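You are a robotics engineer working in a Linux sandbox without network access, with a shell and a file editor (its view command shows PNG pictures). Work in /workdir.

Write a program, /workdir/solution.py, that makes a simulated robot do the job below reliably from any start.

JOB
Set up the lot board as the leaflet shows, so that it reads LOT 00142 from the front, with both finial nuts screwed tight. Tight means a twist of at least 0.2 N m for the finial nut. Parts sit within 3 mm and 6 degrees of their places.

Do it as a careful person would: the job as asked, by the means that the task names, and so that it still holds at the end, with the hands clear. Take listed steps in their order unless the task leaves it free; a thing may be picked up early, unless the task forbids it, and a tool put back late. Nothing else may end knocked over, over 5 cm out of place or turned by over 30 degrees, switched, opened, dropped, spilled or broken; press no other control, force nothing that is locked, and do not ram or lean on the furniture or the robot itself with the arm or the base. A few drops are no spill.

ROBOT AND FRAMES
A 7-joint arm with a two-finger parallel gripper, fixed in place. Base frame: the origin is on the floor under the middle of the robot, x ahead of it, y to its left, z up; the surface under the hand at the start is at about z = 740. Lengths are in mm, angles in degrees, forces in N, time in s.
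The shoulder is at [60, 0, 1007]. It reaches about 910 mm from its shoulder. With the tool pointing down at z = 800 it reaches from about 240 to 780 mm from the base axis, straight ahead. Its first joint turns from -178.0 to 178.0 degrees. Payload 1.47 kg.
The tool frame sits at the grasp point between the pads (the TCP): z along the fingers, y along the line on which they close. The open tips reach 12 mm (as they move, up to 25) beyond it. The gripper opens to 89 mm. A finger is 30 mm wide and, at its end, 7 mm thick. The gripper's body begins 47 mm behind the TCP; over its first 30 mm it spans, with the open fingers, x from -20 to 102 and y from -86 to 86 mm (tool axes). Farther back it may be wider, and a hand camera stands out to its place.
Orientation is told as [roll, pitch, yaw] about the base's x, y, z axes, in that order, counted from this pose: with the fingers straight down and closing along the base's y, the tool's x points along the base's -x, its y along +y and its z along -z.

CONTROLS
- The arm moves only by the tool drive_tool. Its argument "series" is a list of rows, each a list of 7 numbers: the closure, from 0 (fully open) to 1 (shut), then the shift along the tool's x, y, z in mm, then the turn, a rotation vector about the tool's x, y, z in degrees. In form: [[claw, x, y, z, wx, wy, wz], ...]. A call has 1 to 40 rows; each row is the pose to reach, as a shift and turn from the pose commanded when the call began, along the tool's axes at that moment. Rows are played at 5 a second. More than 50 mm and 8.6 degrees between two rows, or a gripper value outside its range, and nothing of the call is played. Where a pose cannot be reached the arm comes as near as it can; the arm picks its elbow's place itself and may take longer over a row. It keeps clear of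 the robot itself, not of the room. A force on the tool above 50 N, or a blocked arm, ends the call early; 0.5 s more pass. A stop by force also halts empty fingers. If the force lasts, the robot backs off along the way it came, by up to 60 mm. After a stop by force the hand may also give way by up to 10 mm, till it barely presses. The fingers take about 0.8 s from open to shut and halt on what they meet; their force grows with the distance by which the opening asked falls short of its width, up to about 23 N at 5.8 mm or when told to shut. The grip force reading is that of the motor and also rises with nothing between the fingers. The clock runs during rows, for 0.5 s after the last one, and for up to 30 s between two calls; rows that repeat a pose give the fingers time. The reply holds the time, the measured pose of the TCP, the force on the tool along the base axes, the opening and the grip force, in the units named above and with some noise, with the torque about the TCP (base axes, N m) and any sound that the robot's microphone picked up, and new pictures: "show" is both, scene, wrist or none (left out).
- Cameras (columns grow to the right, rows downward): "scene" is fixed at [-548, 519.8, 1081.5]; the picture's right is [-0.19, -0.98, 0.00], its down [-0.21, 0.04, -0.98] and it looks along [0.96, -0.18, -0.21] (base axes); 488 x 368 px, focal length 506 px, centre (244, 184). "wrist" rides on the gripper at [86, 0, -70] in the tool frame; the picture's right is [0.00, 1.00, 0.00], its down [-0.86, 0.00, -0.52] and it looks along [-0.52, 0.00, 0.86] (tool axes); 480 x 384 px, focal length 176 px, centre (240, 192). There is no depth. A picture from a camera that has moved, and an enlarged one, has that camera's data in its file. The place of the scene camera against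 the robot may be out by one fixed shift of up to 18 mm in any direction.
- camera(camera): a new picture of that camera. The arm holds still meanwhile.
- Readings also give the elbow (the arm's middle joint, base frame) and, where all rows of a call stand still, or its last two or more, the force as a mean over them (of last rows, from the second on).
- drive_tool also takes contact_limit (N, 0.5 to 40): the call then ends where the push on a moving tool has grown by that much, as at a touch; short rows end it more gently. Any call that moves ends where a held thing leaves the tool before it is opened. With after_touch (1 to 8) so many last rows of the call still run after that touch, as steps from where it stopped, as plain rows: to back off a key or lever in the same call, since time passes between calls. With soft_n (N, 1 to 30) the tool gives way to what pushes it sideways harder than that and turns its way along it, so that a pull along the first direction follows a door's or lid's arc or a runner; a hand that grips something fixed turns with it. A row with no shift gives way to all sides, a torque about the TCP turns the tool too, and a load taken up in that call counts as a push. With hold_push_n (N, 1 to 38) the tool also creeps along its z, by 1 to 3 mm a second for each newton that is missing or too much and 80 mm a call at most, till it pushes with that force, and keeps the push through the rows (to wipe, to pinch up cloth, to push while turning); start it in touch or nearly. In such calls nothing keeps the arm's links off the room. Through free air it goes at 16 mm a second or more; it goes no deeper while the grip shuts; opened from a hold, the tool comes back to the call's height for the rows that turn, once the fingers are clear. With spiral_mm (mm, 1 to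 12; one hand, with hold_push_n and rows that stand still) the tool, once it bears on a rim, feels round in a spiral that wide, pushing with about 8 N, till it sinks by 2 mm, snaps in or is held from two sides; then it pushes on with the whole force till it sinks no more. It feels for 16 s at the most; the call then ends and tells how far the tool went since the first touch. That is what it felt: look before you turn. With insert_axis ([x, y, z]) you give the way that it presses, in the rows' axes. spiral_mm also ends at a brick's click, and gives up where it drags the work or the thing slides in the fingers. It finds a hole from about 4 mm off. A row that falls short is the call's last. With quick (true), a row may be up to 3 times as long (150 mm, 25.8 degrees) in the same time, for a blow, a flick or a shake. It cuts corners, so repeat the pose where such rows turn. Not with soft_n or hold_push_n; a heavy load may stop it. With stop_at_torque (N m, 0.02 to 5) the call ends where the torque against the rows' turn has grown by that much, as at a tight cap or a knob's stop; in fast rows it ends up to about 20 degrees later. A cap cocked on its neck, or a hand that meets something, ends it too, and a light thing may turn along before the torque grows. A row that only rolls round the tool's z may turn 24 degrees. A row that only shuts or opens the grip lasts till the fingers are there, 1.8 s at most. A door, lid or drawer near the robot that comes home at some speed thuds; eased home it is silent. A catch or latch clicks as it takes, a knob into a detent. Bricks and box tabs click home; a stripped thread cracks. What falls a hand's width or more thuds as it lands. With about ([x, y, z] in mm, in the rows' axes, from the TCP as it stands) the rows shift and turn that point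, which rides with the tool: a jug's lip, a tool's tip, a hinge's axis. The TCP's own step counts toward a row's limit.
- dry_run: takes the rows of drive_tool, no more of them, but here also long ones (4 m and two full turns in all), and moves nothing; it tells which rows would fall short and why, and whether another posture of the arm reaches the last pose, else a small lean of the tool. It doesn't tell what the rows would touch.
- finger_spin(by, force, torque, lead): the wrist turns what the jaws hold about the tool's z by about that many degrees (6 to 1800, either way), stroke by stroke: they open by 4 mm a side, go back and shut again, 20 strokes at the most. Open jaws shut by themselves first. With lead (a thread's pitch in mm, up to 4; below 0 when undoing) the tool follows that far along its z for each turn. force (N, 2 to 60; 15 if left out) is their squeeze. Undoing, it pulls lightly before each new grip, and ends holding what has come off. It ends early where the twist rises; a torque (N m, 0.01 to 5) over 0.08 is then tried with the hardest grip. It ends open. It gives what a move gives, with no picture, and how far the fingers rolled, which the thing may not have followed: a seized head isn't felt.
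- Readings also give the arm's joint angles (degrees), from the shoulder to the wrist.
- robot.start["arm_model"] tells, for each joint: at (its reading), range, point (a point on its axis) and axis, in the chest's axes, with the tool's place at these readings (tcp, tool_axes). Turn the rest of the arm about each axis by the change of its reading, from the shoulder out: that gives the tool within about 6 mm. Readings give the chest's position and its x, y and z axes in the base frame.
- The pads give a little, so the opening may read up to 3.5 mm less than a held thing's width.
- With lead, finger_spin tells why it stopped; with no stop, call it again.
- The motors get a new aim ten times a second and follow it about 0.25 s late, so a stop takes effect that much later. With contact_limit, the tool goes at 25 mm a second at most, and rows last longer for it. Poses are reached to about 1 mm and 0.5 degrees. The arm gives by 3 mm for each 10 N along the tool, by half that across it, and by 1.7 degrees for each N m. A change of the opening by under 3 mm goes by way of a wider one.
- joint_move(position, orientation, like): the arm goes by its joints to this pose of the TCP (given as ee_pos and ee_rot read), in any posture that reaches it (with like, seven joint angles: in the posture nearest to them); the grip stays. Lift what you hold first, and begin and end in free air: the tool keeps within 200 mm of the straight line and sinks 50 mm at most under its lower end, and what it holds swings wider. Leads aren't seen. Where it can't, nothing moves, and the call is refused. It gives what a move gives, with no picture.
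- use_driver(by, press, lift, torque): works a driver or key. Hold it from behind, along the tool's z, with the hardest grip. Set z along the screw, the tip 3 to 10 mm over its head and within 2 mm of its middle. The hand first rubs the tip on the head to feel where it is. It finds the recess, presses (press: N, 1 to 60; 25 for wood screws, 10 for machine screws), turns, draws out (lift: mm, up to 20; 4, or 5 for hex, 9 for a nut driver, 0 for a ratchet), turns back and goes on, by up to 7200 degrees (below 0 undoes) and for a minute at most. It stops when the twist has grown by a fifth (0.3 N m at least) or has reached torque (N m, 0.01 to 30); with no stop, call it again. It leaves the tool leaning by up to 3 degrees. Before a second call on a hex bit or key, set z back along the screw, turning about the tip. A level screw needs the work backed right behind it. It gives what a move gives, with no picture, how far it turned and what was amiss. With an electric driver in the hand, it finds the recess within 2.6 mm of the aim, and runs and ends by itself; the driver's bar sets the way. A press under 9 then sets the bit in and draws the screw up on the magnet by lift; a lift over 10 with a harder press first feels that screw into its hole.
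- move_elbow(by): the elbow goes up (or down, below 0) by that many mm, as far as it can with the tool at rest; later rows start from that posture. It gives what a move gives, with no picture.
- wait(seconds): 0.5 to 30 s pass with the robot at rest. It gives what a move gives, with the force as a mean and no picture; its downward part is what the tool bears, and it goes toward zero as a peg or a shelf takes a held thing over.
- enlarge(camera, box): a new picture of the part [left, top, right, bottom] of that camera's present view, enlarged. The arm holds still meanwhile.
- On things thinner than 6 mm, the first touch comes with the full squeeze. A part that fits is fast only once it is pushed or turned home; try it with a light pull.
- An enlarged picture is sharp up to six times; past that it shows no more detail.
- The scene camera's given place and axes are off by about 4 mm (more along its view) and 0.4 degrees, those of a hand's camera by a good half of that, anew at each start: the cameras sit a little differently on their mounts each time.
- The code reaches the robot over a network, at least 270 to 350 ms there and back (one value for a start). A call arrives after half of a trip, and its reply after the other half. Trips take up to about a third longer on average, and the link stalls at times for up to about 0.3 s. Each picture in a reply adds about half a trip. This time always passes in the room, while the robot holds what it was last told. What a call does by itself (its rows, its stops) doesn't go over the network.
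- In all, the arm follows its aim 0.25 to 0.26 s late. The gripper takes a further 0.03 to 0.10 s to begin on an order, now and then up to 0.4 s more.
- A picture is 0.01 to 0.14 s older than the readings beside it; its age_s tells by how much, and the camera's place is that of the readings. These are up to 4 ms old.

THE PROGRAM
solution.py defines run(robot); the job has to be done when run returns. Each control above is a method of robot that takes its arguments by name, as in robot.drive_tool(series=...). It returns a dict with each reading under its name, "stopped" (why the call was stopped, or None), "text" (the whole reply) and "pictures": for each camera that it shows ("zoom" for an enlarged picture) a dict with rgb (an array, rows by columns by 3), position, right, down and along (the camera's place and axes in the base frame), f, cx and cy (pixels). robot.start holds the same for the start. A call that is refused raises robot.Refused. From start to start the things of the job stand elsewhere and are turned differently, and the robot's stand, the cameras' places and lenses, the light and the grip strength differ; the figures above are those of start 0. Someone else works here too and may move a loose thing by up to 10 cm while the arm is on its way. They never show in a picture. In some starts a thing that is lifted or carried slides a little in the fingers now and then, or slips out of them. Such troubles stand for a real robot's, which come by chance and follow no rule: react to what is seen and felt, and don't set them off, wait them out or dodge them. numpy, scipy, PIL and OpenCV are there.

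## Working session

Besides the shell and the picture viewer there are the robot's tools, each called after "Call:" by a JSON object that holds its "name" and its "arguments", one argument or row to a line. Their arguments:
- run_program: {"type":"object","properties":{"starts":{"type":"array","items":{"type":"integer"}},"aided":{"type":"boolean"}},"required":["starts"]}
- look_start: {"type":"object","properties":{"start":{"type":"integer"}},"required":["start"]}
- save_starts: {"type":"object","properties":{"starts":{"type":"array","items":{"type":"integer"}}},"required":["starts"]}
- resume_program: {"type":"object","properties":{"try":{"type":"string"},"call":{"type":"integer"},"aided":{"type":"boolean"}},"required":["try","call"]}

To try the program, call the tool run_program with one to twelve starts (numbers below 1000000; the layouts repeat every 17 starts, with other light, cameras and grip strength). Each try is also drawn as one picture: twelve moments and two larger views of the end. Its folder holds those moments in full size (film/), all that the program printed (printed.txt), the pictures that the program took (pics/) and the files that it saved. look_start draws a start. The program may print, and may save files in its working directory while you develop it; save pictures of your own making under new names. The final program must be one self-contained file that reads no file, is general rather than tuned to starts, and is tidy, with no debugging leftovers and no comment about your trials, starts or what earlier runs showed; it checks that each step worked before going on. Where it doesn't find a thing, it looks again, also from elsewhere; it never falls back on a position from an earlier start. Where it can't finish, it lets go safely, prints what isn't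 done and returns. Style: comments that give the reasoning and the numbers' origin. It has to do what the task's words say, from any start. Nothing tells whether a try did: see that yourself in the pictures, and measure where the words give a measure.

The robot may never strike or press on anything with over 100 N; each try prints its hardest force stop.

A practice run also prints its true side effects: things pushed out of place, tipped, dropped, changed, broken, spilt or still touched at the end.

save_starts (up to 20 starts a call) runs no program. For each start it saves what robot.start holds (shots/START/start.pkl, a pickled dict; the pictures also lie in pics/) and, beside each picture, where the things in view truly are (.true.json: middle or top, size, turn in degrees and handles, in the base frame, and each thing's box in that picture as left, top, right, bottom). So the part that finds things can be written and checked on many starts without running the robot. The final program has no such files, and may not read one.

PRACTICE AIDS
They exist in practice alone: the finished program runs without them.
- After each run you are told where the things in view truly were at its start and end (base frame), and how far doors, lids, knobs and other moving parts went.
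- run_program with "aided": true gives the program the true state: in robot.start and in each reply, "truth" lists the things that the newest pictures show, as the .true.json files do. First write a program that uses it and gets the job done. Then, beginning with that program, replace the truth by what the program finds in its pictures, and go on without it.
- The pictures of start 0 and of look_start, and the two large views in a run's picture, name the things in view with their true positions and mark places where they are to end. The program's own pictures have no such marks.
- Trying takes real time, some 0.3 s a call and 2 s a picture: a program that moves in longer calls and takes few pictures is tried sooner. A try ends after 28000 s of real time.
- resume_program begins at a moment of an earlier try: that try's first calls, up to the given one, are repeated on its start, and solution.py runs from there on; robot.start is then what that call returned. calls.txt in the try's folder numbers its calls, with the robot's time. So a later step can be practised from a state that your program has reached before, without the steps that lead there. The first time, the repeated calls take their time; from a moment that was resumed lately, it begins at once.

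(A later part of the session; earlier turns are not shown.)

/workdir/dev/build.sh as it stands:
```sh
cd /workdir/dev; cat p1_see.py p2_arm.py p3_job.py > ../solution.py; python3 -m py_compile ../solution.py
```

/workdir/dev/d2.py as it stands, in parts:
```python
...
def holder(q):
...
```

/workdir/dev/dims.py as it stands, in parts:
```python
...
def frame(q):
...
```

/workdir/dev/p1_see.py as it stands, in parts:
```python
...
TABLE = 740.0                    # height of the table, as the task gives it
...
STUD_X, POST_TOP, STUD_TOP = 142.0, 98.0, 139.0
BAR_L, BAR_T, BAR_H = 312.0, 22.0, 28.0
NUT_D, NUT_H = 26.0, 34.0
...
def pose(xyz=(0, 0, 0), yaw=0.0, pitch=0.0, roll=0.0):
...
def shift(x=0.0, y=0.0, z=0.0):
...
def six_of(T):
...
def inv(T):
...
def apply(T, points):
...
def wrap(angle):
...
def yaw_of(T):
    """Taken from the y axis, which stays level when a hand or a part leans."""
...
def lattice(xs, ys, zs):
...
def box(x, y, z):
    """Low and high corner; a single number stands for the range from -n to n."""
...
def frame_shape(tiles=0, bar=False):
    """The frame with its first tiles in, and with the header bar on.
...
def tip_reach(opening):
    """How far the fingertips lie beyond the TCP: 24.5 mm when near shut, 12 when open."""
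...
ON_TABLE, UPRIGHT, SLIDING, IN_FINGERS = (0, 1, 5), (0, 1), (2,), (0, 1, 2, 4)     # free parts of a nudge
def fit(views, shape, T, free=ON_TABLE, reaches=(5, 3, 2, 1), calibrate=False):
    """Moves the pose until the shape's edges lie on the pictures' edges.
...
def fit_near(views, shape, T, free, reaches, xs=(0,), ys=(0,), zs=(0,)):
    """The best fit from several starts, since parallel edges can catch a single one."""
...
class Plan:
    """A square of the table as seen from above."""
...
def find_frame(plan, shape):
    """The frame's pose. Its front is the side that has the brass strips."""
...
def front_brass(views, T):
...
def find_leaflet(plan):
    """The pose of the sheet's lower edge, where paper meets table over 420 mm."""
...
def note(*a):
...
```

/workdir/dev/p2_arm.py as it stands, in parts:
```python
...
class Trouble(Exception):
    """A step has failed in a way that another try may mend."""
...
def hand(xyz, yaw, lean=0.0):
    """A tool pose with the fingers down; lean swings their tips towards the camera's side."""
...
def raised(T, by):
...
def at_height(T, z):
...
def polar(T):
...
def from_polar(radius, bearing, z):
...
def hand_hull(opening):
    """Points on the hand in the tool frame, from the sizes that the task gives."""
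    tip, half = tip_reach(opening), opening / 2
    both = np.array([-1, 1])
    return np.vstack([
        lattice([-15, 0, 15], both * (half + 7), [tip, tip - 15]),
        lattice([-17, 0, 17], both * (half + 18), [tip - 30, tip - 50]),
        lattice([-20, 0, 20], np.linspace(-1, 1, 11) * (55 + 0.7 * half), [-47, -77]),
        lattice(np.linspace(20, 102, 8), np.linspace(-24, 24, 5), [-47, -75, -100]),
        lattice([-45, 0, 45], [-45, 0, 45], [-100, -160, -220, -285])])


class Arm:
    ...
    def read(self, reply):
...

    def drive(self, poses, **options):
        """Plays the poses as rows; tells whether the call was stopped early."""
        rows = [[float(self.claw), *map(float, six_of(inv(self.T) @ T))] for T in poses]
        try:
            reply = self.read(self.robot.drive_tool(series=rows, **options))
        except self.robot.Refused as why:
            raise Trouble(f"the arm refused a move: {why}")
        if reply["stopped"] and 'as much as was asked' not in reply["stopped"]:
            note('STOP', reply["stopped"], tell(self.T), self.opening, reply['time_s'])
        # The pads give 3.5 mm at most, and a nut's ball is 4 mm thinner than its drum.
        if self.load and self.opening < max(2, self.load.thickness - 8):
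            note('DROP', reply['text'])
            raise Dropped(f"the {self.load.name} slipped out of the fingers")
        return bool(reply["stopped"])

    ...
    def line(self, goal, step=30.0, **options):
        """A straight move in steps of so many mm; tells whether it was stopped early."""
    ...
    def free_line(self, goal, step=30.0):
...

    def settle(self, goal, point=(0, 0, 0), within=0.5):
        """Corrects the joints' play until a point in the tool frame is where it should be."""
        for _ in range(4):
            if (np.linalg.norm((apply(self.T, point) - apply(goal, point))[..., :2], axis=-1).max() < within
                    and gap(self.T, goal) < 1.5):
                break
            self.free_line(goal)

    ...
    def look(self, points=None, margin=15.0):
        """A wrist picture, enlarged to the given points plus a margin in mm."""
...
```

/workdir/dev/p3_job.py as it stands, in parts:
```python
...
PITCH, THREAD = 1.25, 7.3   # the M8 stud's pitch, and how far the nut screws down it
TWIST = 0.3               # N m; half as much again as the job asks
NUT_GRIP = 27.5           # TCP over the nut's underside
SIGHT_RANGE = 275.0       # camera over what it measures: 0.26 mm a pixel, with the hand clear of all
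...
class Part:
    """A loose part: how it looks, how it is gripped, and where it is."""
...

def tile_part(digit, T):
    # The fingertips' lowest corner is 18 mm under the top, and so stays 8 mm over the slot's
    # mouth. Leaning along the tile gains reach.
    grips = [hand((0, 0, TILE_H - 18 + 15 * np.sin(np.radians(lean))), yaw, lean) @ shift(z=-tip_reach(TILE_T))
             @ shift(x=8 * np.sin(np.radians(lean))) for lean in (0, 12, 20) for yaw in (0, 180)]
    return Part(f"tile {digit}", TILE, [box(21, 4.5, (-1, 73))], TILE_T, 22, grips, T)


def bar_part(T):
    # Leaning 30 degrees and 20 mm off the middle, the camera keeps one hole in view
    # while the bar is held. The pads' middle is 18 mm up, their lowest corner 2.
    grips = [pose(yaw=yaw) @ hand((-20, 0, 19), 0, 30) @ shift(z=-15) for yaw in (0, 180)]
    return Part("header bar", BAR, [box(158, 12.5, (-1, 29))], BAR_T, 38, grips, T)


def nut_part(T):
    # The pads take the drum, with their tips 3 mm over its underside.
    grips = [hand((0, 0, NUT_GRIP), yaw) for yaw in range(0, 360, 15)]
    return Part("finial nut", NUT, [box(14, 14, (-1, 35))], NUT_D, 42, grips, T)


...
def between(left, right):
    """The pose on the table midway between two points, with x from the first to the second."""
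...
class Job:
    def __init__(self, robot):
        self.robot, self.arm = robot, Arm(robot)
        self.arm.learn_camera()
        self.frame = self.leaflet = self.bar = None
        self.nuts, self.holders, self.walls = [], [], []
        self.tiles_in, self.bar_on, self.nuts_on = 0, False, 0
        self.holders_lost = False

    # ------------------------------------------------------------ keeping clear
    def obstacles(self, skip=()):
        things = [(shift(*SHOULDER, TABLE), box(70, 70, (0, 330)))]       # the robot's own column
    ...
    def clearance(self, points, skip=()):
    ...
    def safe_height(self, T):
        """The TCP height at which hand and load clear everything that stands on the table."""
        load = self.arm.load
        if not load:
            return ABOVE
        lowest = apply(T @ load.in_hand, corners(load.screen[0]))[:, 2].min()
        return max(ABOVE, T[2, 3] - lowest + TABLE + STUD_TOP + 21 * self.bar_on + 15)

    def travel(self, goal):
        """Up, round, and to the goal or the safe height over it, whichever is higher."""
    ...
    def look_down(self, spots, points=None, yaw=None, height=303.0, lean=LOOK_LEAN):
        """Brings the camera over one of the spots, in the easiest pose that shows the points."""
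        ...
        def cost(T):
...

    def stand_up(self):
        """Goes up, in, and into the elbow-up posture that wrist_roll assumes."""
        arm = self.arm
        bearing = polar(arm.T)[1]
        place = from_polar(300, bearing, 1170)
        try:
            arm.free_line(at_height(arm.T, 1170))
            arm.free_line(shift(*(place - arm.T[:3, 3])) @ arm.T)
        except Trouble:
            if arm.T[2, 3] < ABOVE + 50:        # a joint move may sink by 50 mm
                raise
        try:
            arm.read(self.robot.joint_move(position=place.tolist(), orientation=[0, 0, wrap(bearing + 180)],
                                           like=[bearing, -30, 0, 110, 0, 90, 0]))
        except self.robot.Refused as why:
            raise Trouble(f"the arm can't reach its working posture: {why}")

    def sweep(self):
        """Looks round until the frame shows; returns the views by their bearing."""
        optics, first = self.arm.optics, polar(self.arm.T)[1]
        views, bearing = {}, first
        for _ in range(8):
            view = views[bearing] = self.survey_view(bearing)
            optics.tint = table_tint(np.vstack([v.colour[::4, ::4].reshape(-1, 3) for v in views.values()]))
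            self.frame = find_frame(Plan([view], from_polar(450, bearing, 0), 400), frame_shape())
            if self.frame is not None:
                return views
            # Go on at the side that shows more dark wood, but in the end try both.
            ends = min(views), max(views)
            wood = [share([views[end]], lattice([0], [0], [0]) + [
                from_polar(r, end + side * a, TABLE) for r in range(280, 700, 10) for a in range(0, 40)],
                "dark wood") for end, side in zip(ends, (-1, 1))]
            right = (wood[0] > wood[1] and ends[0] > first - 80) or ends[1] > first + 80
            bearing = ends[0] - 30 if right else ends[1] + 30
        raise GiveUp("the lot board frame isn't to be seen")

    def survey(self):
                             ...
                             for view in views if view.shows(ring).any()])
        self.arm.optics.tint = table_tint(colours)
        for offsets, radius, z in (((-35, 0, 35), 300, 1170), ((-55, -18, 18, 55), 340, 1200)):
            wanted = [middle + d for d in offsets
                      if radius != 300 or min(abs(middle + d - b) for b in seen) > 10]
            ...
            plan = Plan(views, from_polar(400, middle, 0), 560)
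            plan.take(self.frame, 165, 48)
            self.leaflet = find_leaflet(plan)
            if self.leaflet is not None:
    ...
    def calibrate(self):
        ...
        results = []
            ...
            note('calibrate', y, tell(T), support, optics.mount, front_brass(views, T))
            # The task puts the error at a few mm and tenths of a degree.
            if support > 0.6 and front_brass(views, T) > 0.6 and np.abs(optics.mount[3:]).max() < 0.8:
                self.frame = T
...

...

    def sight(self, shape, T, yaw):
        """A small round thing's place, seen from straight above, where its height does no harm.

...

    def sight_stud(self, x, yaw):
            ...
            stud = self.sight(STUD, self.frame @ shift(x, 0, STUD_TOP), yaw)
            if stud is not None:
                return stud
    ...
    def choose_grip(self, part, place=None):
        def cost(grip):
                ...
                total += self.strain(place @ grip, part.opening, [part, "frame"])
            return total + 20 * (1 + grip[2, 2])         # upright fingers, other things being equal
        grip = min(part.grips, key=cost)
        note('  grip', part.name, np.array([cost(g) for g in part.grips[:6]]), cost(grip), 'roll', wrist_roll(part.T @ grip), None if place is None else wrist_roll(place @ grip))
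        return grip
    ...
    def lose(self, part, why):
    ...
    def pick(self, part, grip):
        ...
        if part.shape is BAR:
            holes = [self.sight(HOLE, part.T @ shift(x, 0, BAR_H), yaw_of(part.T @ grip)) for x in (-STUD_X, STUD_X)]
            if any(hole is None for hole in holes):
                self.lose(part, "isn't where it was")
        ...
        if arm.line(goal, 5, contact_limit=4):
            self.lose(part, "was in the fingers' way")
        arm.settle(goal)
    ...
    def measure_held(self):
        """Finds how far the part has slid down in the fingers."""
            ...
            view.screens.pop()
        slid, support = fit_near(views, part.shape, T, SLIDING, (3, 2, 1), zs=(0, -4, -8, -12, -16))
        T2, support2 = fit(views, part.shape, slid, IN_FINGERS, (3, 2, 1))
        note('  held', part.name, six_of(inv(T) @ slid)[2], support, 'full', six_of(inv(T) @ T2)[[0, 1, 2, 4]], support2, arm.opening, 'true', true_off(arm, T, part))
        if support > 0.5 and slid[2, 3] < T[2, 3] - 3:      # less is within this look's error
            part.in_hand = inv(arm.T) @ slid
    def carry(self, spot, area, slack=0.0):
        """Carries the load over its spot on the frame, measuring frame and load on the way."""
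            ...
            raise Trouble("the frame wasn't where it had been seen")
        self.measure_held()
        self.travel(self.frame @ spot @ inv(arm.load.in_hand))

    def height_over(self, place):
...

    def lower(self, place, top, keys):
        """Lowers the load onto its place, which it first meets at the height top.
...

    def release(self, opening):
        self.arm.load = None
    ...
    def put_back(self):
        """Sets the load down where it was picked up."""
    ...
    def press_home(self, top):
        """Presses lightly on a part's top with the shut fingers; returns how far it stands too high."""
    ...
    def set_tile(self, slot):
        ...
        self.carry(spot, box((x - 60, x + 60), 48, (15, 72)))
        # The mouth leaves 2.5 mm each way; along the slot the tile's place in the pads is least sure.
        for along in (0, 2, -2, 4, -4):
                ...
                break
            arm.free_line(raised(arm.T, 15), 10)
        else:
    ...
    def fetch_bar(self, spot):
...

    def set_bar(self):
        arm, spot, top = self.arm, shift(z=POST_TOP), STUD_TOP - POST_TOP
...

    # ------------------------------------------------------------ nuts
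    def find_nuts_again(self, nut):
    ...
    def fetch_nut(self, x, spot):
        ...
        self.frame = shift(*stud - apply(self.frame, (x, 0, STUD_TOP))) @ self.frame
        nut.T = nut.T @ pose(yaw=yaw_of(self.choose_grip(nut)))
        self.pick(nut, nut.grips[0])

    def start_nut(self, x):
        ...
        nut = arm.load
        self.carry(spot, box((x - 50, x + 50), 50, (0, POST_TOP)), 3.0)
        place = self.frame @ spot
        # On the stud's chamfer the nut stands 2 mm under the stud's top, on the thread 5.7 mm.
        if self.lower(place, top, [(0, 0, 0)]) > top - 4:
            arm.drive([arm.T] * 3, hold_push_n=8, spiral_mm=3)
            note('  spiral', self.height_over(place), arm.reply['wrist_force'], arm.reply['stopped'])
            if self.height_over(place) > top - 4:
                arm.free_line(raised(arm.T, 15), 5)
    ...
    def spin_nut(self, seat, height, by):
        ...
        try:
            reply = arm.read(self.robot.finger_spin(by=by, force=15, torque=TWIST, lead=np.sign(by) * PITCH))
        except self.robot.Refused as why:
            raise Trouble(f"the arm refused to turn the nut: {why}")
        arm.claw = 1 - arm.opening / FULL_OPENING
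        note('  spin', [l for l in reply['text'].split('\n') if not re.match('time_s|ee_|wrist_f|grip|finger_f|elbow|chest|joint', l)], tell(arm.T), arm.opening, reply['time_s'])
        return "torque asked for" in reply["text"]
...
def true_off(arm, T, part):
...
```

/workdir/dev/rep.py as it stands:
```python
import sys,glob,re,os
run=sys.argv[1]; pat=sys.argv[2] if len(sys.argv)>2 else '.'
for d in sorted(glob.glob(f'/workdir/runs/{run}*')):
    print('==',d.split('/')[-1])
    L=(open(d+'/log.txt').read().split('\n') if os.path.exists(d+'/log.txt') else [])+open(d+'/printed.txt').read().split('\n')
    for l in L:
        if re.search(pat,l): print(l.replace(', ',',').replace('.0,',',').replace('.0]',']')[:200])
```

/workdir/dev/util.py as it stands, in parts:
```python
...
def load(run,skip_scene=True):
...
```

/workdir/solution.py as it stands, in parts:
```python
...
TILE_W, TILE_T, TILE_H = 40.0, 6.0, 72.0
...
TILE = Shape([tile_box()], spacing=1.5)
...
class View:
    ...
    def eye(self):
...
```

Call:
{"name": "resume_program", "arguments": {
  "try": "019_start68",
  "call": 257
}}

```text
start 68: the program ran to its end; ended at 551 s after 29 calls; force stops 0; side effects: lb header is still touched; picture: runs/023_start68/film.png
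truly, at the start (base frame, mm): lot board frame middle [366.0, 342.0, 809.0], turned -50.0 degrees; number zero tile middle [120.0, 545.0, 782.0], turned -60.0 degrees; number zero tile middle [678.0, 37.0, 782.0], turned -39.0 degrees; number one tile middle [547.0, 143.0, 782.0], turned -39.0 degrees; number four tile middle [92.0, 593.0, 782.0], turned -60.0 degrees; number two tile middle [591.0, 108.0, 782.0], turned -39.0 degrees; header bar middle [310.0, 187.0, 754.0], turned 137.0 degrees; finial nut middle [170.0, 348.0, 757.0], turned 166.0 degrees; finial nut middle [516.0, 51.0, 757.0], turned 148.0 degrees; number nine tile middle [634.0, 73.0, 782.0], turned -39.0 degrees; tile holder middle [613.0, 90.0, 752.0], turned -39.0 degrees
truly, at the end (base frame, mm): lot board frame middle [366.0, 342.0, 809.0], turned -50.0 degrees; number zero tile middle [334.0, 380.0, 800.0], turned -51.0 degrees; number zero tile middle [302.0, 418.0, 800.0], turned -51.0 degrees; number one tile middle [365.0, 342.0, 800.0], turned -50.0 degrees; number four tile middle [398.0, 303.0, 800.0], turned -50.0 degrees; number two tile middle [429.0, 265.0, 800.0], turned -50.0 degrees; header bar middle [366.0, 342.0, 897.0], turned -50.0 degrees; finial nut middle [170.0, 348.0, 757.0], turned 166.0 degrees; finial nut middle [516.0, 51.0, 757.0], turned 148.0 degrees; leaflet middle [610.0, 371.0, 873.0], turned -43.0 degrees; number seven tile middle [149.0, 496.0, 782.0], turned -60.0 degrees; tile holder middle [120.0, 545.0, 752.0], turned -60.0 degrees; tile holder middle [613.0, 90.0, 752.0], turned -39.0 degrees
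start 0.0 [-0.  -0.1 -1.4] [ 0.01 -0.02 -0.04] [-0.  0.  0.]
4 -4.0 [-0.1  0.3 -1.4] [-0.01  0.01  0.  ] [-0.  0.  0.]
6 -6.7 [-0.  -0.2 -0.6] [-0.   -0.1  -0.02] [-0.  -0.2  0.1]
8 -7.3 [-0.3 -0.1 -0.4] [ 0.03 -0.14 -0.01] [-0.2 -0.1 -0.4]
10 -9.9 [-0.8 -0.1  1. ] [ 0.03 -0.25  0.01] [ 0.1  0.1 -0. ]
12 -12.8 [-1.4  0.1  1.4] [ 0.01 -0.28  0.01] [ 0.1  0.2 -0. ]
up -0.8 [-0.1 -0.2 -1.5] [-0.01  0.05 -0.01] [ 0.1  0.  -0. ]
False [0.1, 0.1, -1.9] [-0.02, -0.04, 0.01]
soft -10.8 [ 0.1  0.2 -1.4] [-0.    0.03  0.  ] [ 0.1 -0.1  0. ]
up 0.1 [-0.1  0.  -1.4] [ 0.02 -0.01 -0.02] [-0.4  0.3  0.3]
0.8 False
hard -10.3 [0.5 0.  1. ] [-0.02  0.3   0.08] [ 0.2  0.3 -1. ]
up -1.1 [ 0.1  0.1 -1.3] [ 0.    0.   -0.02] [ 0.4 -0.5 -0.8]
1.6 False
hard -11.4 [ 0.8 -0.3  0.8] [0.02 0.32 0.  ] [ 0.8  0.7 -1.6]
up -0.9 [ 0.4  0.3 -1.4] [-0.03 -0.01 -0.02] [ 0.6 -0.5 -1.5]
```

```bash
cd /workdir
python3 - <<'E'
p='dev/p3_job.py'; s=open(p).read()
def rep(a,b,new):
    global s
    i=s.index(a); j=s.index(b,i)
    s=s[:i]+new+s[j:]
def sub(a,new):
    global s
    assert a in s, a
    s=s.replace(a,new)

rep("    def stand_up(self):","    def sweep(self):",'''    def stand_up(self):
        """Goes up, in, and into the elbow-up posture that wrist_roll assumes."""
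        arm = self.arm
        bearing = polar(arm.T)[1]
        place = from_polar(300, bearing, 1170)
        try:
            arm.free_line(at_height(arm.T, 1170))
        except Trouble:         # with joint 1 at its end, the way inwards is the only one
            if arm.T[2, 3] < self.safe_height(arm.T) - 20:
                raise
        arm.free_line(shift(*(place - arm.T[:3, 3])) @ arm.T)
        posture = np.array([bearing, -30, 0, 110, 0, 90, 0])

        def take(like):
            return arm.ask(self.robot.joint_move, position=place.tolist(), like=like.tolist(),
                           orientation=[0, 0, wrap(bearing + 180)])
        try:
            take(posture)
        except Trouble:         # too far for one move
            take((posture + arm.reply["joint angles"]) / 2)
            take(posture)

''')
sub('''            plan.take(self.frame, 165, 48)
            self.leaflet = find_leaflet(plan)''','''            frame = find_frame(Plan(views, self.frame[:2, 3], 280), frame_shape())   # one view may show only part
            self.frame = self.frame if frame is None else frame
            plan.take(self.frame, 165, 48)
            self.leaflet = find_leaflet(plan)''')
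sub('''            # The task puts the error at a few mm and tenths of a degree.
            if support > 0.6 and front_brass(views, T) > 0.6 and''','''            # A fit on the wrong edges has under half the support, and no brass where the strips
            # are. The task puts the camera's error at a few mm and tenths of a degree.
            if support > 0.6 and front_brass(views, T) > 0.25 and''')
rep("    def sight(self, shape","            if stud is not None:",'''    def sight(self, centre_of, T, yaw):
        """A stud's or a hole's place, seen from straight above, where its height does no harm.

        Things that must meet are seen from the same distance and with the hand turned as it will be
        for gripping or placing, so the camera's errors cancel. None if the thing doesn't show.
        """
        self.look_down([T[:3, 3]], None, yaw, T[2, 3] - TABLE + SIGHT_RANGE)
        found = centre_of(self.arm.look([T[:3, 3]], 15), T)
        note('  sight', centre_of.__name__, None if found is None else apply(inv(T), found)[:2])
        return found

    def sight_stud(self, x, yaw):
        for _ in range(2):
            stud = self.sight(stud_centre, self.frame @ shift(x, 0, STUD_TOP), yaw)
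''')
sub("self.sight(HOLE,","self.sight(hole_centre,")
sub('''            if any(hole is None for hole in holes):''','''            if any(hole is None for hole in holes) or abs(np.linalg.norm(holes[0] - holes[1]) - 2 * STUD_X) > 3:''')
sub('''        slid, support = fit_near(views, part.shape, T, SLIDING, (3, 2, 1), zs=(0, -4, -8, -12, -16))
        T2, support2 = fit(views, part.shape, slid, IN_FINGERS, (3, 2, 1))
        note('  held', part.name, six_of(inv(T) @ slid)[2], support, 'full', six_of(inv(T) @ T2)[[0, 1, 2, 4]], support2, arm.opening, 'true', true_off(arm, T, part))
''','''        slid, support = fit(views, part.shape, T, SLIDING, (3, 2, 1))
        far, far_support = fit_near(views, part.shape, T, SLIDING, (3, 2, 1), zs=(-4, -8, -12, -16))
        note('  held', part.name, six_of(inv(T) @ slid)[2], support, 'far', six_of(inv(T) @ far)[2], far_support, arm.opening, 'true', true_off(arm, T, part))
        if far_support > support + 0.15:        # print and shadows have edges too
            slid, support = far, far_support
''')
rep("    def lower(self, place","    def release(",'''    def lower(self, place, top, keys, to=-6.0):
        """Lowers the load onto its place, which it first meets at the height top.

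        keys are the points of the load that must be in line. Returns the height left.
        """
        arm = self.arm
        goal = place @ inv(arm.load.in_hand)
        if not arm.line(raised(goal, top + 8), 10, contact_limit=5):
            arm.settle(raised(goal, top + 5), apply(arm.load.in_hand, keys), 0.4)
            note('  aim', (apply(arm.T @ arm.load.in_hand, keys) - apply(place, keys))[:, :2])
            arm.ease(raised(goal, to))
        note('  lowered', self.height_over(place), (apply(arm.T @ arm.load.in_hand, keys) - apply(place, keys))[:, :2], arm.reply['wrist_force'], arm.reply['ft_torque'])
        return self.height_over(place)

''')
rep("    def set_bar(self):","    # ------------------------------------------------------------ nuts",'''    def start_bar(self, spot):
        """Brings both holes 6 mm over the studs; tells whether that worked.

        An end that rests on its stud takes 2.5 N and 0.3 N m at that depth. Any deeper, it
        would tilt the bar in the pads till the other end jams.
        """
        arm, top = self.arm, STUD_TOP - POST_TOP
        studs = lattice([-STUD_X, STUD_X], [0], [0])
        hanging, held_up = arm.weigh()[0], np.ones(2)
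        for along, across in ((0, 0), (0, 2), (0, -2), (2, 0), (-2, 0)):    # the chamfers catch 1.5 mm
            aim = between(*apply(self.frame, studs + lattice([along], across * held_up, [0])))
            height = self.lower(aim @ spot, top, studs, top - 6)
            force, torque = arm.weigh()
            tilting = torque @ self.frame[:3, 1]
            note('  borne', force[2] - hanging[2], tilting)
            if height < top - 4 and force[2] - hanging[2] < 1.2:
                return True
            if abs(tilting) > 0.15 and (along, across) == (0, 0):
                held_up = np.array([tilting > 0, tilting < 0])
            arm.free_line(raised(arm.T, 14), 10)
        return False

    def set_bar(self):
        arm, spot = self.arm, shift(z=POST_TOP)
        if not arm.load:
            self.fetch_bar(spot)
        self.carry(spot, box(70, 48, (15, 72)), 8.0)
        if not self.start_bar(spot):
            self.put_back()         # it may have tilted in the pads, which the table puts right
            raise Trouble("the header bar doesn't go over the studs")
        arm.ease(raised(arm.T, -6 - self.height_over(self.frame @ spot)))
        note('  lowered', self.height_over(self.frame @ spot))
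        self.release(38)
        self.press_home(self.frame @ spot @ shift(z=BAR_H))
        self.bar, self.bar_on = None, True

''')
sub('''        nut.T = nut.T @ pose(yaw=yaw_of(self.choose_grip(nut)))
        self.pick(nut, nut.grips[0])''','''        grip = self.choose_grip(nut)
        turn = pose(yaw=yaw_of(grip))
        nut.T = nut.T @ turn
        self.pick(nut, inv(turn) @ grip)''')
sub("(0, POST_TOP)), 3.0)","(0, POST_TOP)), 6.0)")
sub("hold_push_n=8, spiral_mm=3)","hold_push_n=8, spiral_mm=3, insert_axis=(-arm.T[2, :3]).tolist())")
sub('''        try:
            reply = arm.read(self.robot.finger_spin(by=by, force=15, torque=TWIST, lead=np.sign(by) * PITCH))
        except self.robot.Refused as why:
            raise Trouble(f"the arm refused to turn the nut: {why}")
''','''        reply = arm.ask(self.robot.finger_spin, by=by, force=15, torque=TWIST, lead=PITCH if by > 0 else -PITCH)
''')
sub('''    # The pads take the drum, with their tips 3 mm over its underside.
    grips = [hand((0, 0, NUT_GRIP), yaw) for yaw in range(0, 360, 15)]''','''    # The pads take the drum, with their lowest corner 3 mm over its underside. Leaning
    # keeps the hand off the frame where a nut stands close to it.
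    grips = [hand((0, 0, NUT_GRIP - tip_reach(NUT_D) + 15 * np.sin(np.radians(-lean))), yaw, lean)
             @ shift(z=-tip_reach(NUT_D)) for lean in (0, -15) for yaw in range(0, 360, 15)]''')
sub('''            return total + 20 * (1 + grip[2, 2])         # upright fingers, other things being equal''','''            misses = [six_of(inv(T) @ part.T @ grip) for T in self.blocked]
            total += 100 * sum(np.linalg.norm(miss[:3]) < 15 and np.linalg.norm(miss[3:]) < 35 for miss in misses)
            return total + 60 * (1 + grip[2, 2])         # upright fingers, other things being equal''')
sub('''            self.lose(part, "was in the fingers' way")''','''            self.blocked.append(goal)
            self.lose(part, "was in the fingers' way")''')
sub('''        self.holders_lost = False

    # ------------------------------------------------------------ keeping''','''        self.holders_lost = False
        self.blocked = []           # hand poses at which something was in the way

    # ------------------------------------------------------------ keeping''')
open(p,'w').write(s)

p='dev/p2_arm.py'; s=open(p).read()
sub('''        try:
            reply = self.read(self.robot.drive_tool(series=rows, **options))
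        except self.robot.Refused as why:
            raise Trouble(f"the arm refused a move: {why}")
''','''        reply = self.ask(self.robot.drive_tool, series=rows, **options)
''')
sub('''    def drive(self, poses''','''    def ask(self, control, **arguments):
        try:
            return self.read(control(**arguments))
        except self.robot.Refused as why:
            raise Trouble(f"the arm refused a move: {why}")

    def weigh(self):
        """The force and torque on the hand at rest."""
        reply = self.ask(self.robot.wait, seconds=0.8)
        return np.array(reply["mean force"]), np.array(reply["ft_torque"])

    def drive(self, poses''')
sub('''    def settle(self''','''    def ease(self, goal):
        """Slowly up to a touch, giving way sideways, so that chamfers can lead a part in."""
        self.line(goal, 2, contact_limit=8, soft_n=2)

    def settle(self''')
sub('''    """Points on the hand in the tool frame, from the sizes that the task gives."""''','''    """Points on the hand in the tool frame: fingers, palm, camera, the box opposite it, wrist."""''')
sub('''        lattice([-45, 0, 45], [-45, 0, 45], [-100, -160, -220, -285])])''','''        lattice([-62, -45], [-18, 0, 18], [-80, -120]),
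        *[apply(pose(yaw=yaw), lattice([48], [0], [-90, -125, -160, -220, -285])) for yaw in range(0, 360, 30)]])''')
open(p,'w').write(s)
E
sh dev/build.sh
```

```text
(no output)
```

Call:
{"name": "run_program", "arguments": {
  "starts": [60,67,68,69,70,71],
  "aided": true
}}

```text
start 60: the program ran to its end; ended at 315 s after 142 calls; force stops 0; side effects: none; picture: runs/024_start60/film.png
truly, at the start (base frame, mm): lot board frame middle [457.0, 414.0, 809.0], turned -41.0 degrees; number zero tile middle [193.0, 584.0, 782.0], turned -42.0 degrees; number zero tile middle [694.0, 100.0, 782.0], turned -64.0 degrees; number one tile middle [620.0, 251.0, 782.0], turned -64.0 degrees; number four tile middle [151.0, 622.0, 782.0], turned -42.0 degrees; number two tile middle [645.0, 200.0, 782.0], turned -64.0 degrees; header bar middle [341.0, 268.0, 754.0], turned -39.0 degrees; finial nut middle [246.0, 442.0, 757.0], turned 154.0 degrees; finial nut middle [489.0, 113.0, 757.0], turned 61.0 degrees; number nine tile middle [670.0, 150.0, 782.0], turned -64.0 degrees; tile holder middle [657.0, 175.0, 752.0], turned -64.0 degrees
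truly, at the end (base frame, mm): lot board frame middle [457.0, 414.0, 809.0], turned -41.0 degrees; number zero tile middle [419.0, 446.0, 800.0], turned -40.0 degrees; number zero tile middle [380.0, 480.0, 800.0], turned -41.0 degrees; number one tile middle [457.0, 414.0, 800.0], turned -41.0 degrees; number four tile middle [319.0, 594.0, 743.0], turned -42.0 degrees; number two tile middle [645.0, 200.0, 782.0], turned -64.0 degrees; header bar middle [341.0, 268.0, 754.0], turned -39.0 degrees; finial nut middle [246.0, 442.0, 757.0], turned 154.0 degrees; finial nut middle [489.0, 113.0, 757.0], turned 61.0 degrees
Trying again: the tile 4 slipped out of the fingers.
NOT DONE: dropped

start 67: the program ran to its end; ended at 145 s after 56 calls; force stops 0; side effects: none; picture: runs/024_start67/film.png
truly, at the start (base frame, mm): lot board frame middle [355.0, 469.0, 809.0], turned 132.0 degrees; number zero tile middle [172.0, 674.0, 782.0], turned -53.0 degrees; number zero tile middle [703.0, 216.0, 782.0], turned -15.0 degrees; number one tile middle [541.0, 260.0, 782.0], turned -15.0 degrees; number four tile middle [139.0, 719.0, 782.0], turned -53.0 degrees; number two tile middle [595.0, 245.0, 782.0], turned -15.0 degrees; header bar middle [267.0, 367.0, 754.0], turned -48.0 degrees; finial nut middle [97.0, 528.0, 757.0], turned 120.0 degrees; finial nut middle [482.0, 304.0, 757.0], turned 135.0 degrees; number nine tile middle [649.0, 231.0, 782.0], turned -15.0 degrees; tile holder middle [622.0, 238.0, 752.0], turned -15.0 degrees
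truly, at the end (base frame, mm): lot board frame middle [355.0, 469.0, 809.0], turned 132.0 degrees; number zero tile middle [172.0, 674.0, 782.0], turned -53.0 degrees; number zero tile middle [423.0, 394.0, 800.0], turned 132.0 degrees; number one tile middle [541.0, 260.0, 782.0], turned -15.0 degrees; number four tile middle [139.0, 719.0, 782.0], turned -53.0 degrees; number two tile middle [595.0, 245.0, 782.0], turned -15.0 degrees; header bar middle [267.0, 367.0, 754.0], turned -48.0 degrees; finial nut middle [97.0, 528.0, 757.0], turned 120.0 degrees; finial nut middle [482.0, 304.0, 757.0], turned 135.0 degrees
Trying again: the tile 0 slipped out of the fingers.
NOT DONE: dropped

start 68: the program ran to its end; ended at 993 s after 354 calls; force stops 0; side effects: none; picture: runs/024_start68/film.png
truly, at the start (base frame, mm): lot board frame middle [366.0, 342.0, 809.0], turned -50.0 degrees; number zero tile middle [120.0, 545.0, 782.0], turned -60.0 degrees; number zero tile middle [678.0, 37.0, 782.0], turned -39.0 degrees; number one tile middle [547.0, 143.0, 782.0], turned -39.0 degrees; number four tile middle [92.0, 593.0, 782.0], turned -60.0 degrees; number two tile middle [591.0, 108.0, 782.0], turned -39.0 degrees; header bar middle [310.0, 187.0, 754.0], turned 137.0 degrees; finial nut middle [170.0, 348.0, 757.0], turned 166.0 degrees; finial nut middle [516.0, 51.0, 757.0], turned 148.0 degrees; number nine tile middle [634.0, 73.0, 782.0], turned -39.0 degrees; tile holder middle [613.0, 90.0, 752.0], turned -39.0 degrees
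truly, at the end (base frame, mm): lot board frame middle [365.0, 342.0, 809.0], turned -50.0 degrees; number zero tile middle [333.0, 380.0, 800.0], turned -50.0 degrees; number zero tile middle [301.0, 419.0, 800.0], turned -51.0 degrees; number one tile middle [365.0, 342.0, 800.0], turned -51.0 degrees; number four tile middle [397.0, 303.0, 800.0], turned -51.0 degrees; number two tile middle [429.0, 265.0, 800.0], turned -51.0 degrees; header bar middle [365.0, 342.0, 852.0], turned -50.0 degrees; finial nut middle [275.0, 451.0, 883.0], turned 27.0 degrees; finial nut middle [456.0, 232.0, 883.0], turned -140.0 degrees

start 69: the program ran to its end; ended at 270 s after 122 calls; force stops 0; side effects: none; picture: runs/024_start69/film.png
truly, at the start (base frame, mm): lot board frame middle [386.0, 422.0, 809.0], turned 157.0 degrees; number zero tile middle [161.0, 600.0, 782.0], turned -7.0 degrees; number zero tile middle [671.0, 118.0, 782.0], turned -73.0 degrees; number one tile middle [623.0, 279.0, 782.0], turned -73.0 degrees; number four tile middle [106.0, 607.0, 782.0], turned -7.0 degrees; number two tile middle [639.0, 225.0, 782.0], turned -73.0 degrees; header bar middle [390.0, 121.0, 754.0], turned -47.0 degrees; finial nut middle [148.0, 450.0, 757.0], turned 75.0 degrees; finial nut middle [447.0, 188.0, 757.0], turned 158.0 degrees; number seven tile middle [217.0, 593.0, 782.0], turned -7.0 degrees; tile holder middle [161.0, 600.0, 752.0], turned -7.0 degrees
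truly, at the end (base frame, mm): lot board frame middle [386.0, 422.0, 809.0], turned 157.0 degrees; number zero tile middle [432.0, 402.0, 800.0], turned 157.0 degrees; number zero tile middle [477.0, 382.0, 800.0], turned 157.0 degrees; number one tile middle [351.0, 293.0, 743.0], turned -158.0 degrees; number four tile middle [106.0, 607.0, 782.0], turned -7.0 degrees; number two tile middle [639.0, 225.0, 782.0], turned -74.0 degrees; header bar middle [390.0, 121.0, 754.0], turned -47.0 degrees; finial nut middle [148.0, 450.0, 757.0], turned 75.0 degrees; finial nut middle [447.0, 188.0, 757.0], turned 158.0 degrees
Trying again: the tile 1 slipped out of the fingers.
NOT DONE: dropped

start 70: the program ran to its end; ended at 973 s after 320 calls; force stops 0; side effects: none; picture: runs/024_start70/film.png
truly, at the start (base frame, mm): lot board frame middle [370.0, 277.0, 809.0], turned 66.0 degrees; number zero tile middle [225.0, 536.0, 782.0], turned -33.0 degrees; number zero tile middle [621.0, 56.0, 782.0], turned -43.0 degrees; number one tile middle [498.0, 170.0, 782.0], turned -43.0 degrees; number four tile middle [178.0, 567.0, 782.0], turned -33.0 degrees; number two tile middle [539.0, 132.0, 782.0], turned -43.0 degrees; header bar middle [521.0, -50.0, 754.0], turned -39.0 degrees; finial nut middle [205.0, 443.0, 757.0], turned -106.0 degrees; finial nut middle [487.0, 78.0, 757.0], turned 55.0 degrees; number seven tile middle [272.0, 506.0, 782.0], turned -33.0 degrees; tile holder middle [225.0, 536.0, 752.0], turned -33.0 degrees
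truly, at the end (base frame, mm): lot board frame middle [369.0, 278.0, 809.0], turned 66.0 degrees; number zero tile middle [349.0, 232.0, 800.0], turned 66.0 degrees; number zero tile middle [329.0, 187.0, 800.0], turned 66.0 degrees; number one tile middle [369.0, 278.0, 800.0], turned 66.0 degrees; number four tile middle [389.0, 324.0, 800.0], turned 66.0 degrees; number two tile middle [410.0, 369.0, 800.0], turned 66.0 degrees; header bar middle [369.0, 279.0, 852.0], turned 66.0 degrees; finial nut middle [427.0, 408.0, 883.0], turned -84.0 degrees; finial nut middle [312.0, 148.0, 883.0], turned 46.0 degrees

start 71: the program ran to its end; ended at 945 s after 320 calls; force stops 0; side effects: none; picture: runs/024_start71/film.png
truly, at the start (base frame, mm): lot board frame middle [356.0, 376.0, 809.0], turned -41.0 degrees; number zero tile middle [291.0, 623.0, 782.0], turned -49.0 degrees; number zero tile middle [657.0, 129.0, 782.0], turned -26.0 degrees; number one tile middle [505.0, 202.0, 782.0], turned -26.0 degrees; number four tile middle [255.0, 666.0, 782.0], turned -49.0 degrees; number two tile middle [556.0, 178.0, 782.0], turned -26.0 degrees; header bar middle [276.0, 279.0, 754.0], turned -52.0 degrees; finial nut middle [111.0, 414.0, 757.0], turned 115.0 degrees; finial nut middle [470.0, 90.0, 757.0], turned 137.0 degrees; number seven tile middle [328.0, 581.0, 782.0], turned -49.0 degrees; tile holder middle [291.0, 623.0, 752.0], turned -49.0 degrees
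truly, at the end (base frame, mm): lot board frame middle [356.0, 375.0, 809.0], turned -41.0 degrees; number zero tile middle [318.0, 408.0, 800.0], turned -41.0 degrees; number zero tile middle [280.0, 442.0, 800.0], turned -41.0 degrees; number one tile middle [355.0, 376.0, 800.0], turned -41.0 degrees; number four tile middle [393.0, 342.0, 800.0], turned -41.0 degrees; number two tile middle [431.0, 310.0, 800.0], turned -41.0 degrees; header bar middle [356.0, 376.0, 852.0], turned -41.0 degrees; finial nut middle [249.0, 469.0, 883.0], turned -31.0 degrees; finial nut middle [463.0, 282.0, 883.0], turned -114.0 degrees
```

```bash
cd /workdir
for s in 60 67 69; do echo == $s; grep -E '^DROP|^STOP|gripped|held|heard|^ee_pos' runs/024_start$s/log.txt | cut -c1-150 | sed 's/stopped in row//; s/; the commanded pose is now the measured one//' | tail -9; t=$(grep '^DROP' runs/024_start$s/log.txt | cut -d' ' -f3); awk -v t=$t '$2>t-9 && $2<=t {printf "%s:%s ", $1, $2}' runs/024_start$s/calls.txt; echo; done; python3 dev/rep.py 024 'holes|studs|borne|spiral|TROUB' | cut -c1-100;  python3 dev/rep.py 019_start67 'held' | cut -c1-140 | head -4
```

```text
== 60
  held tile 0 -2.83 0.44 far -8.4 0.64 6.1 true [-0.01, 0.62, -8.1, -0.3]
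  gripped 5.7 [-0.28, -0.21, 0.0, 0.1, -0.3, -0.14]
  held tile 1 -0.11 0.89 far -0.12 0.89 5.7 true [-0.19, 0.19, -0.5, -0.4]
  gripped 5.8 [-0.26, -0.34, 0.4, -0.1, 0.0, -0.06]
STOP  13: the held thing left the tool [414.0, 475.6, 972.4, -40.8] 0.2 304.8
DROP time_s: 304.8
ee_pos: [414.0, 475.6, 972.4]
heard: thud
 13: the held thing left the tool
134:297.4 135:299.5 136:301.4 137:304.8 
== 67
  gripped 6.0 [0.56, 0.23, 0.6, -0.0, 0.1, 0.41]
  held tile 0 -1.03 0.47 far -14.25 1.0 6.0 true [-0.07, -0.01, -14.9, 0.2]
STOP  8: the held thing left the tool [422.6, 395.0, 910.8, 131.8] 0.1 133.3
DROP time_s: 133.3
ee_pos: [422.6, 395.0, 910.8]
 8: the held thing left the tool
44:125.1 45:125.5 46:126.0 47:126.6 48:127.9 49:129.0 50:133.3 
== 69
  gripped 6.0 [-0.17, 0.02, -0.6, 0.0, -0.4, 0.01]
  held tile 0 0.22 0.72 far -16.52 0.52 6.0 true [0.81, 0.34, -3.4, -0.2]
  gripped 5.9 [-0.25, -0.68, 0.7, -0.1, 0.1, -0.25]
  held tile 1 -0.35 0.67 far -14.75 0.89 5.9 true [-0.59, 1.69, -15.89, -0.3]
STOP  8: the held thing left the tool [385.2, 422.9, 926.8, 157.4] 0.4 259.4
DROP time_s: 259.4
ee_pos: [385.2, 422.9, 926.8]
heard: thud
 8: the held thing left the tool
110:252.1 111:252.4 112:253.0 113:253.5 114:254.9 115:255.9 116:259.4 
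== 024_start60
TROUBLE the tile 4 slipped out of the fingers [414,475.6,972.4,-40.8] 304.8
== 024_start67
TROUBLE the tile 0 slipped out of the fingers [422.6,395,910.8,131.8] 133.3
== 024_start68
  studs 283.64 [0.19,-1.26,0.82]
  holes 283.82 [-1.8,-0.05,0.75] true [-0.52,-0.2,0,0.09]
  borne 1.43 0.06
  borne 1.44 0.04
  borne 0.88 0.03
  spiral 6.4 [-0.4,-1,0.4] stopped in row 3: it sank and bears again,or is held from two sides; the 
== 024_start69
TROUBLE the tile 1 slipped out of the fingers [385.2,422.9,926.8,157.4] 259.4
== 024_start70
  studs 283.95 [0.27,-0.06,0.07]
  holes 283.9 [0.05,-0.25,0.14] true [0.98,0.27,0,-0.13]
  borne -0.3 0.01
== 024_start71
  studs 284.19 [0.13,-0.38,0.19]
  holes 284.5 [1.25,0.3,0.12] true [0.19,-0.23,0,0.14]
  borne -0.42 -0.05
== 019_start67
  held tile 0 0.76 0.92 full [0.08,0.55,0.57,0.16] 0.93 6.2 true [-0.06,-0.65,-0.3,-0.5]
  held tile 0 -0.23 0.94 full [-0.19,0.54,0.44,-0.18] 0.94 6.1 true [0.18,-0.26,-0.5,0.38]
  held tile 1 -1.19 1.0 full [0.19,0.54,-1.04,0.12] 0.99 6.0 true [0.95,-0.23,-0.3,-0.1]
```

```bash
cd /workdir
python3 - <<'E'
p='dev/p3_job.py'; s=open(p).read()
def rep(a,b,new):
    global s
    i=s.index(a); j=s.index(b,i)
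    s=s[:i]+new+s[j:]
def sub(a,new):
    global s
    assert a in s, a
    s=s.replace(a,new)
rep("def tile_part(","def bar_part(",'''def pinch(height, yaw, lean, thickness, x=0.0):
    """A grip whose fingertips, 30 mm wide, have their lowest corner at this height."""
    return (pose(yaw=yaw) @ hand((x, 0, height + 15 * abs(np.sin(np.radians(lean)))), 0, lean)
            @ shift(z=-tip_reach(thickness)))


def tile_part(digit, T):
    # The deepest grip ends 10 mm over the holder's rails and is the firmest; the others keep
    # the hand higher where it must. Leaning along the tile gains reach.
    grips = [pinch(TILE_H - depth, yaw, lean, TILE_T, -depth / 2 * np.sin(np.radians(lean)))
             for depth in (44, 32, 20) for lean in (0, 12, 20) for yaw in (0, 180)]
    return Part(f"tile {digit}", TILE, [box(21, 4.5, (-1, 73))], TILE_T, 22, grips, T)


''')
sub('''    grips = [hand((0, 0, NUT_GRIP - tip_reach(NUT_D) + 15 * np.sin(np.radians(-lean))), yaw, lean)
             @ shift(z=-tip_reach(NUT_D)) for lean in (0, -15) for yaw in range(0, 360, 15)]''','''    grips = [pinch(3, yaw, lean, NUT_D) for lean in (0, -15) for yaw in range(0, 360, 15)]''')
sub('''            return total + 60 * (1 + grip[2, 2])         # upright fingers, other things being equal''','''            return total + 60 * (1 + grip[2, 2]) + 2 * grip[2, 3]       # upright and deep, if it can be''')
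sub("np.array([cost(g) for g in part.grips[:6]]), cost(grip),","grip[2, 3], np.degrees(np.arccos(-grip[2, 2])), cost(grip) - 2 * grip[2, 3], self.clearance(apply(part.T @ grip, hand_hull(part.opening)), [part]),")
sub("TABLE + STUD_TOP + 21 * self.bar_on + 15)","TABLE + STUD_TOP + 21 * self.bar_on + 35)")
sub('''        """The TCP height at which hand and load clear everything that stands on the table."""''','''        """The TCP height at which hand and load, even if it slides, clear all on the table."""''')
sub('''        self.measure_held()
        self.travel(self.frame @ spot @ inv(arm.load.in_hand))''','''        if arm.load.shape is not TILE:
            self.measure_held()
        note('  true', true_off(arm, arm.T @ arm.load.in_hand, arm.load))
        self.travel(self.frame @ spot @ inv(arm.load.in_hand))''')
rep("        if not arm.line(raised(goal, top + 8)","        note('  lowered'",'''        touched = arm.line(raised(goal, top + 14), 10, contact_limit=5)     # if so, it hangs lower
        above = at_height(goal, arm.T[2, 3] + 6) if touched else raised(goal, top + 12)
        arm.settle(above, apply(arm.load.in_hand, keys), 0.4)
        note('  aim', touched, (apply(arm.T @ arm.load.in_hand, keys) - apply(place, keys))[:, :2])
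        arm.ease(raised(goal, to))
''')
rep("        # The mouth leaves 2.5","            arm.free_line(raised(arm.T, 15), 10)",'''        # The fingertips stop 4 mm over the mouth, and the slot guides the tile the rest of the way.
        tips = apply(inv(arm.load.in_hand), lattice([-15, 15], [0], [tip_reach(TILE_T)]))[:, 2].min()
        # The mouth leaves 2.5 mm each way; along the slot the tile's place in the pads is least sure.
        for along in (0, 2, -2, 4, -4):
            place = self.frame @ shift(along) @ spot
            if self.lower(place, depth, [(-20, 0, 0), (20, 0, 0)], depth + 4 - tips) < depth - 10:
                break
''')
rep("        hanging, held_up = ","            if abs(tilting) > 0.15 and",'''        held_up = np.ones(2)
        for along, across in ((0, 0), (0, 2), (0, -2), (2, 0), (-2, 0)):    # the chamfers catch 1.5 mm
            aim = between(*apply(self.frame, studs + lattice([along], across * held_up, [0])))
            height = self.lower(aim @ spot, top, studs, top - 6)
            tilting = arm.reply["ft_torque"] @ self.frame[:3, 1]
            note('  borne', tilting)
            if height < top - 4 and abs(tilting) < 0.15:
                return True
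''')
sub("An end that rests on its stud takes 2.5 N and 0.3 N m at that depth.","An end that rests on its stud gives a torque of 0.3 N m at that depth.")
sub('''        if self.lower(place, top, [(0, 0, 0)]) > top - 4:
''','''        if self.lower(place, top, [(0, 0, 0)]) > top - 4:
            self.measure_held()     # it may only have slid again
        if self.height_over(place) > top - 4:
''')
open(p,'w').write(s)
p='dev/p2_arm.py'; s=open(p).read()
rep("    def weigh(self):","    def drive(","")
open(p,'w').write(s)
E
sh dev/build.sh; python3 - <<'E'
import sys; sys.path.insert(0,'/workdir')
import solution as S, numpy as np
for g in S.tile_part('0',np.eye(4)).grips[:6:2]:
    print(np.round(S.apply(g,[(0,0,24.5),(15,0,24.5),(-15,0,24.5),(0,0,-20),(86,0,-70)])[:,[0,2]],1).tolist())
E
```

```text
[[0.0, 28.0], [-15.0, 28.0], [15.0, 28.0], [0.0, 72.5], [-86.0, 122.5]]
[[-4.6, 31.1], [-19.2, 34.2], [10.1, 28.0], [4.7, 74.6], [-69.0, 141.4]]
[[-7.5, 33.1], [-21.6, 38.3], [6.6, 28.0], [7.7, 74.9], [-56.0, 151.3]]
```

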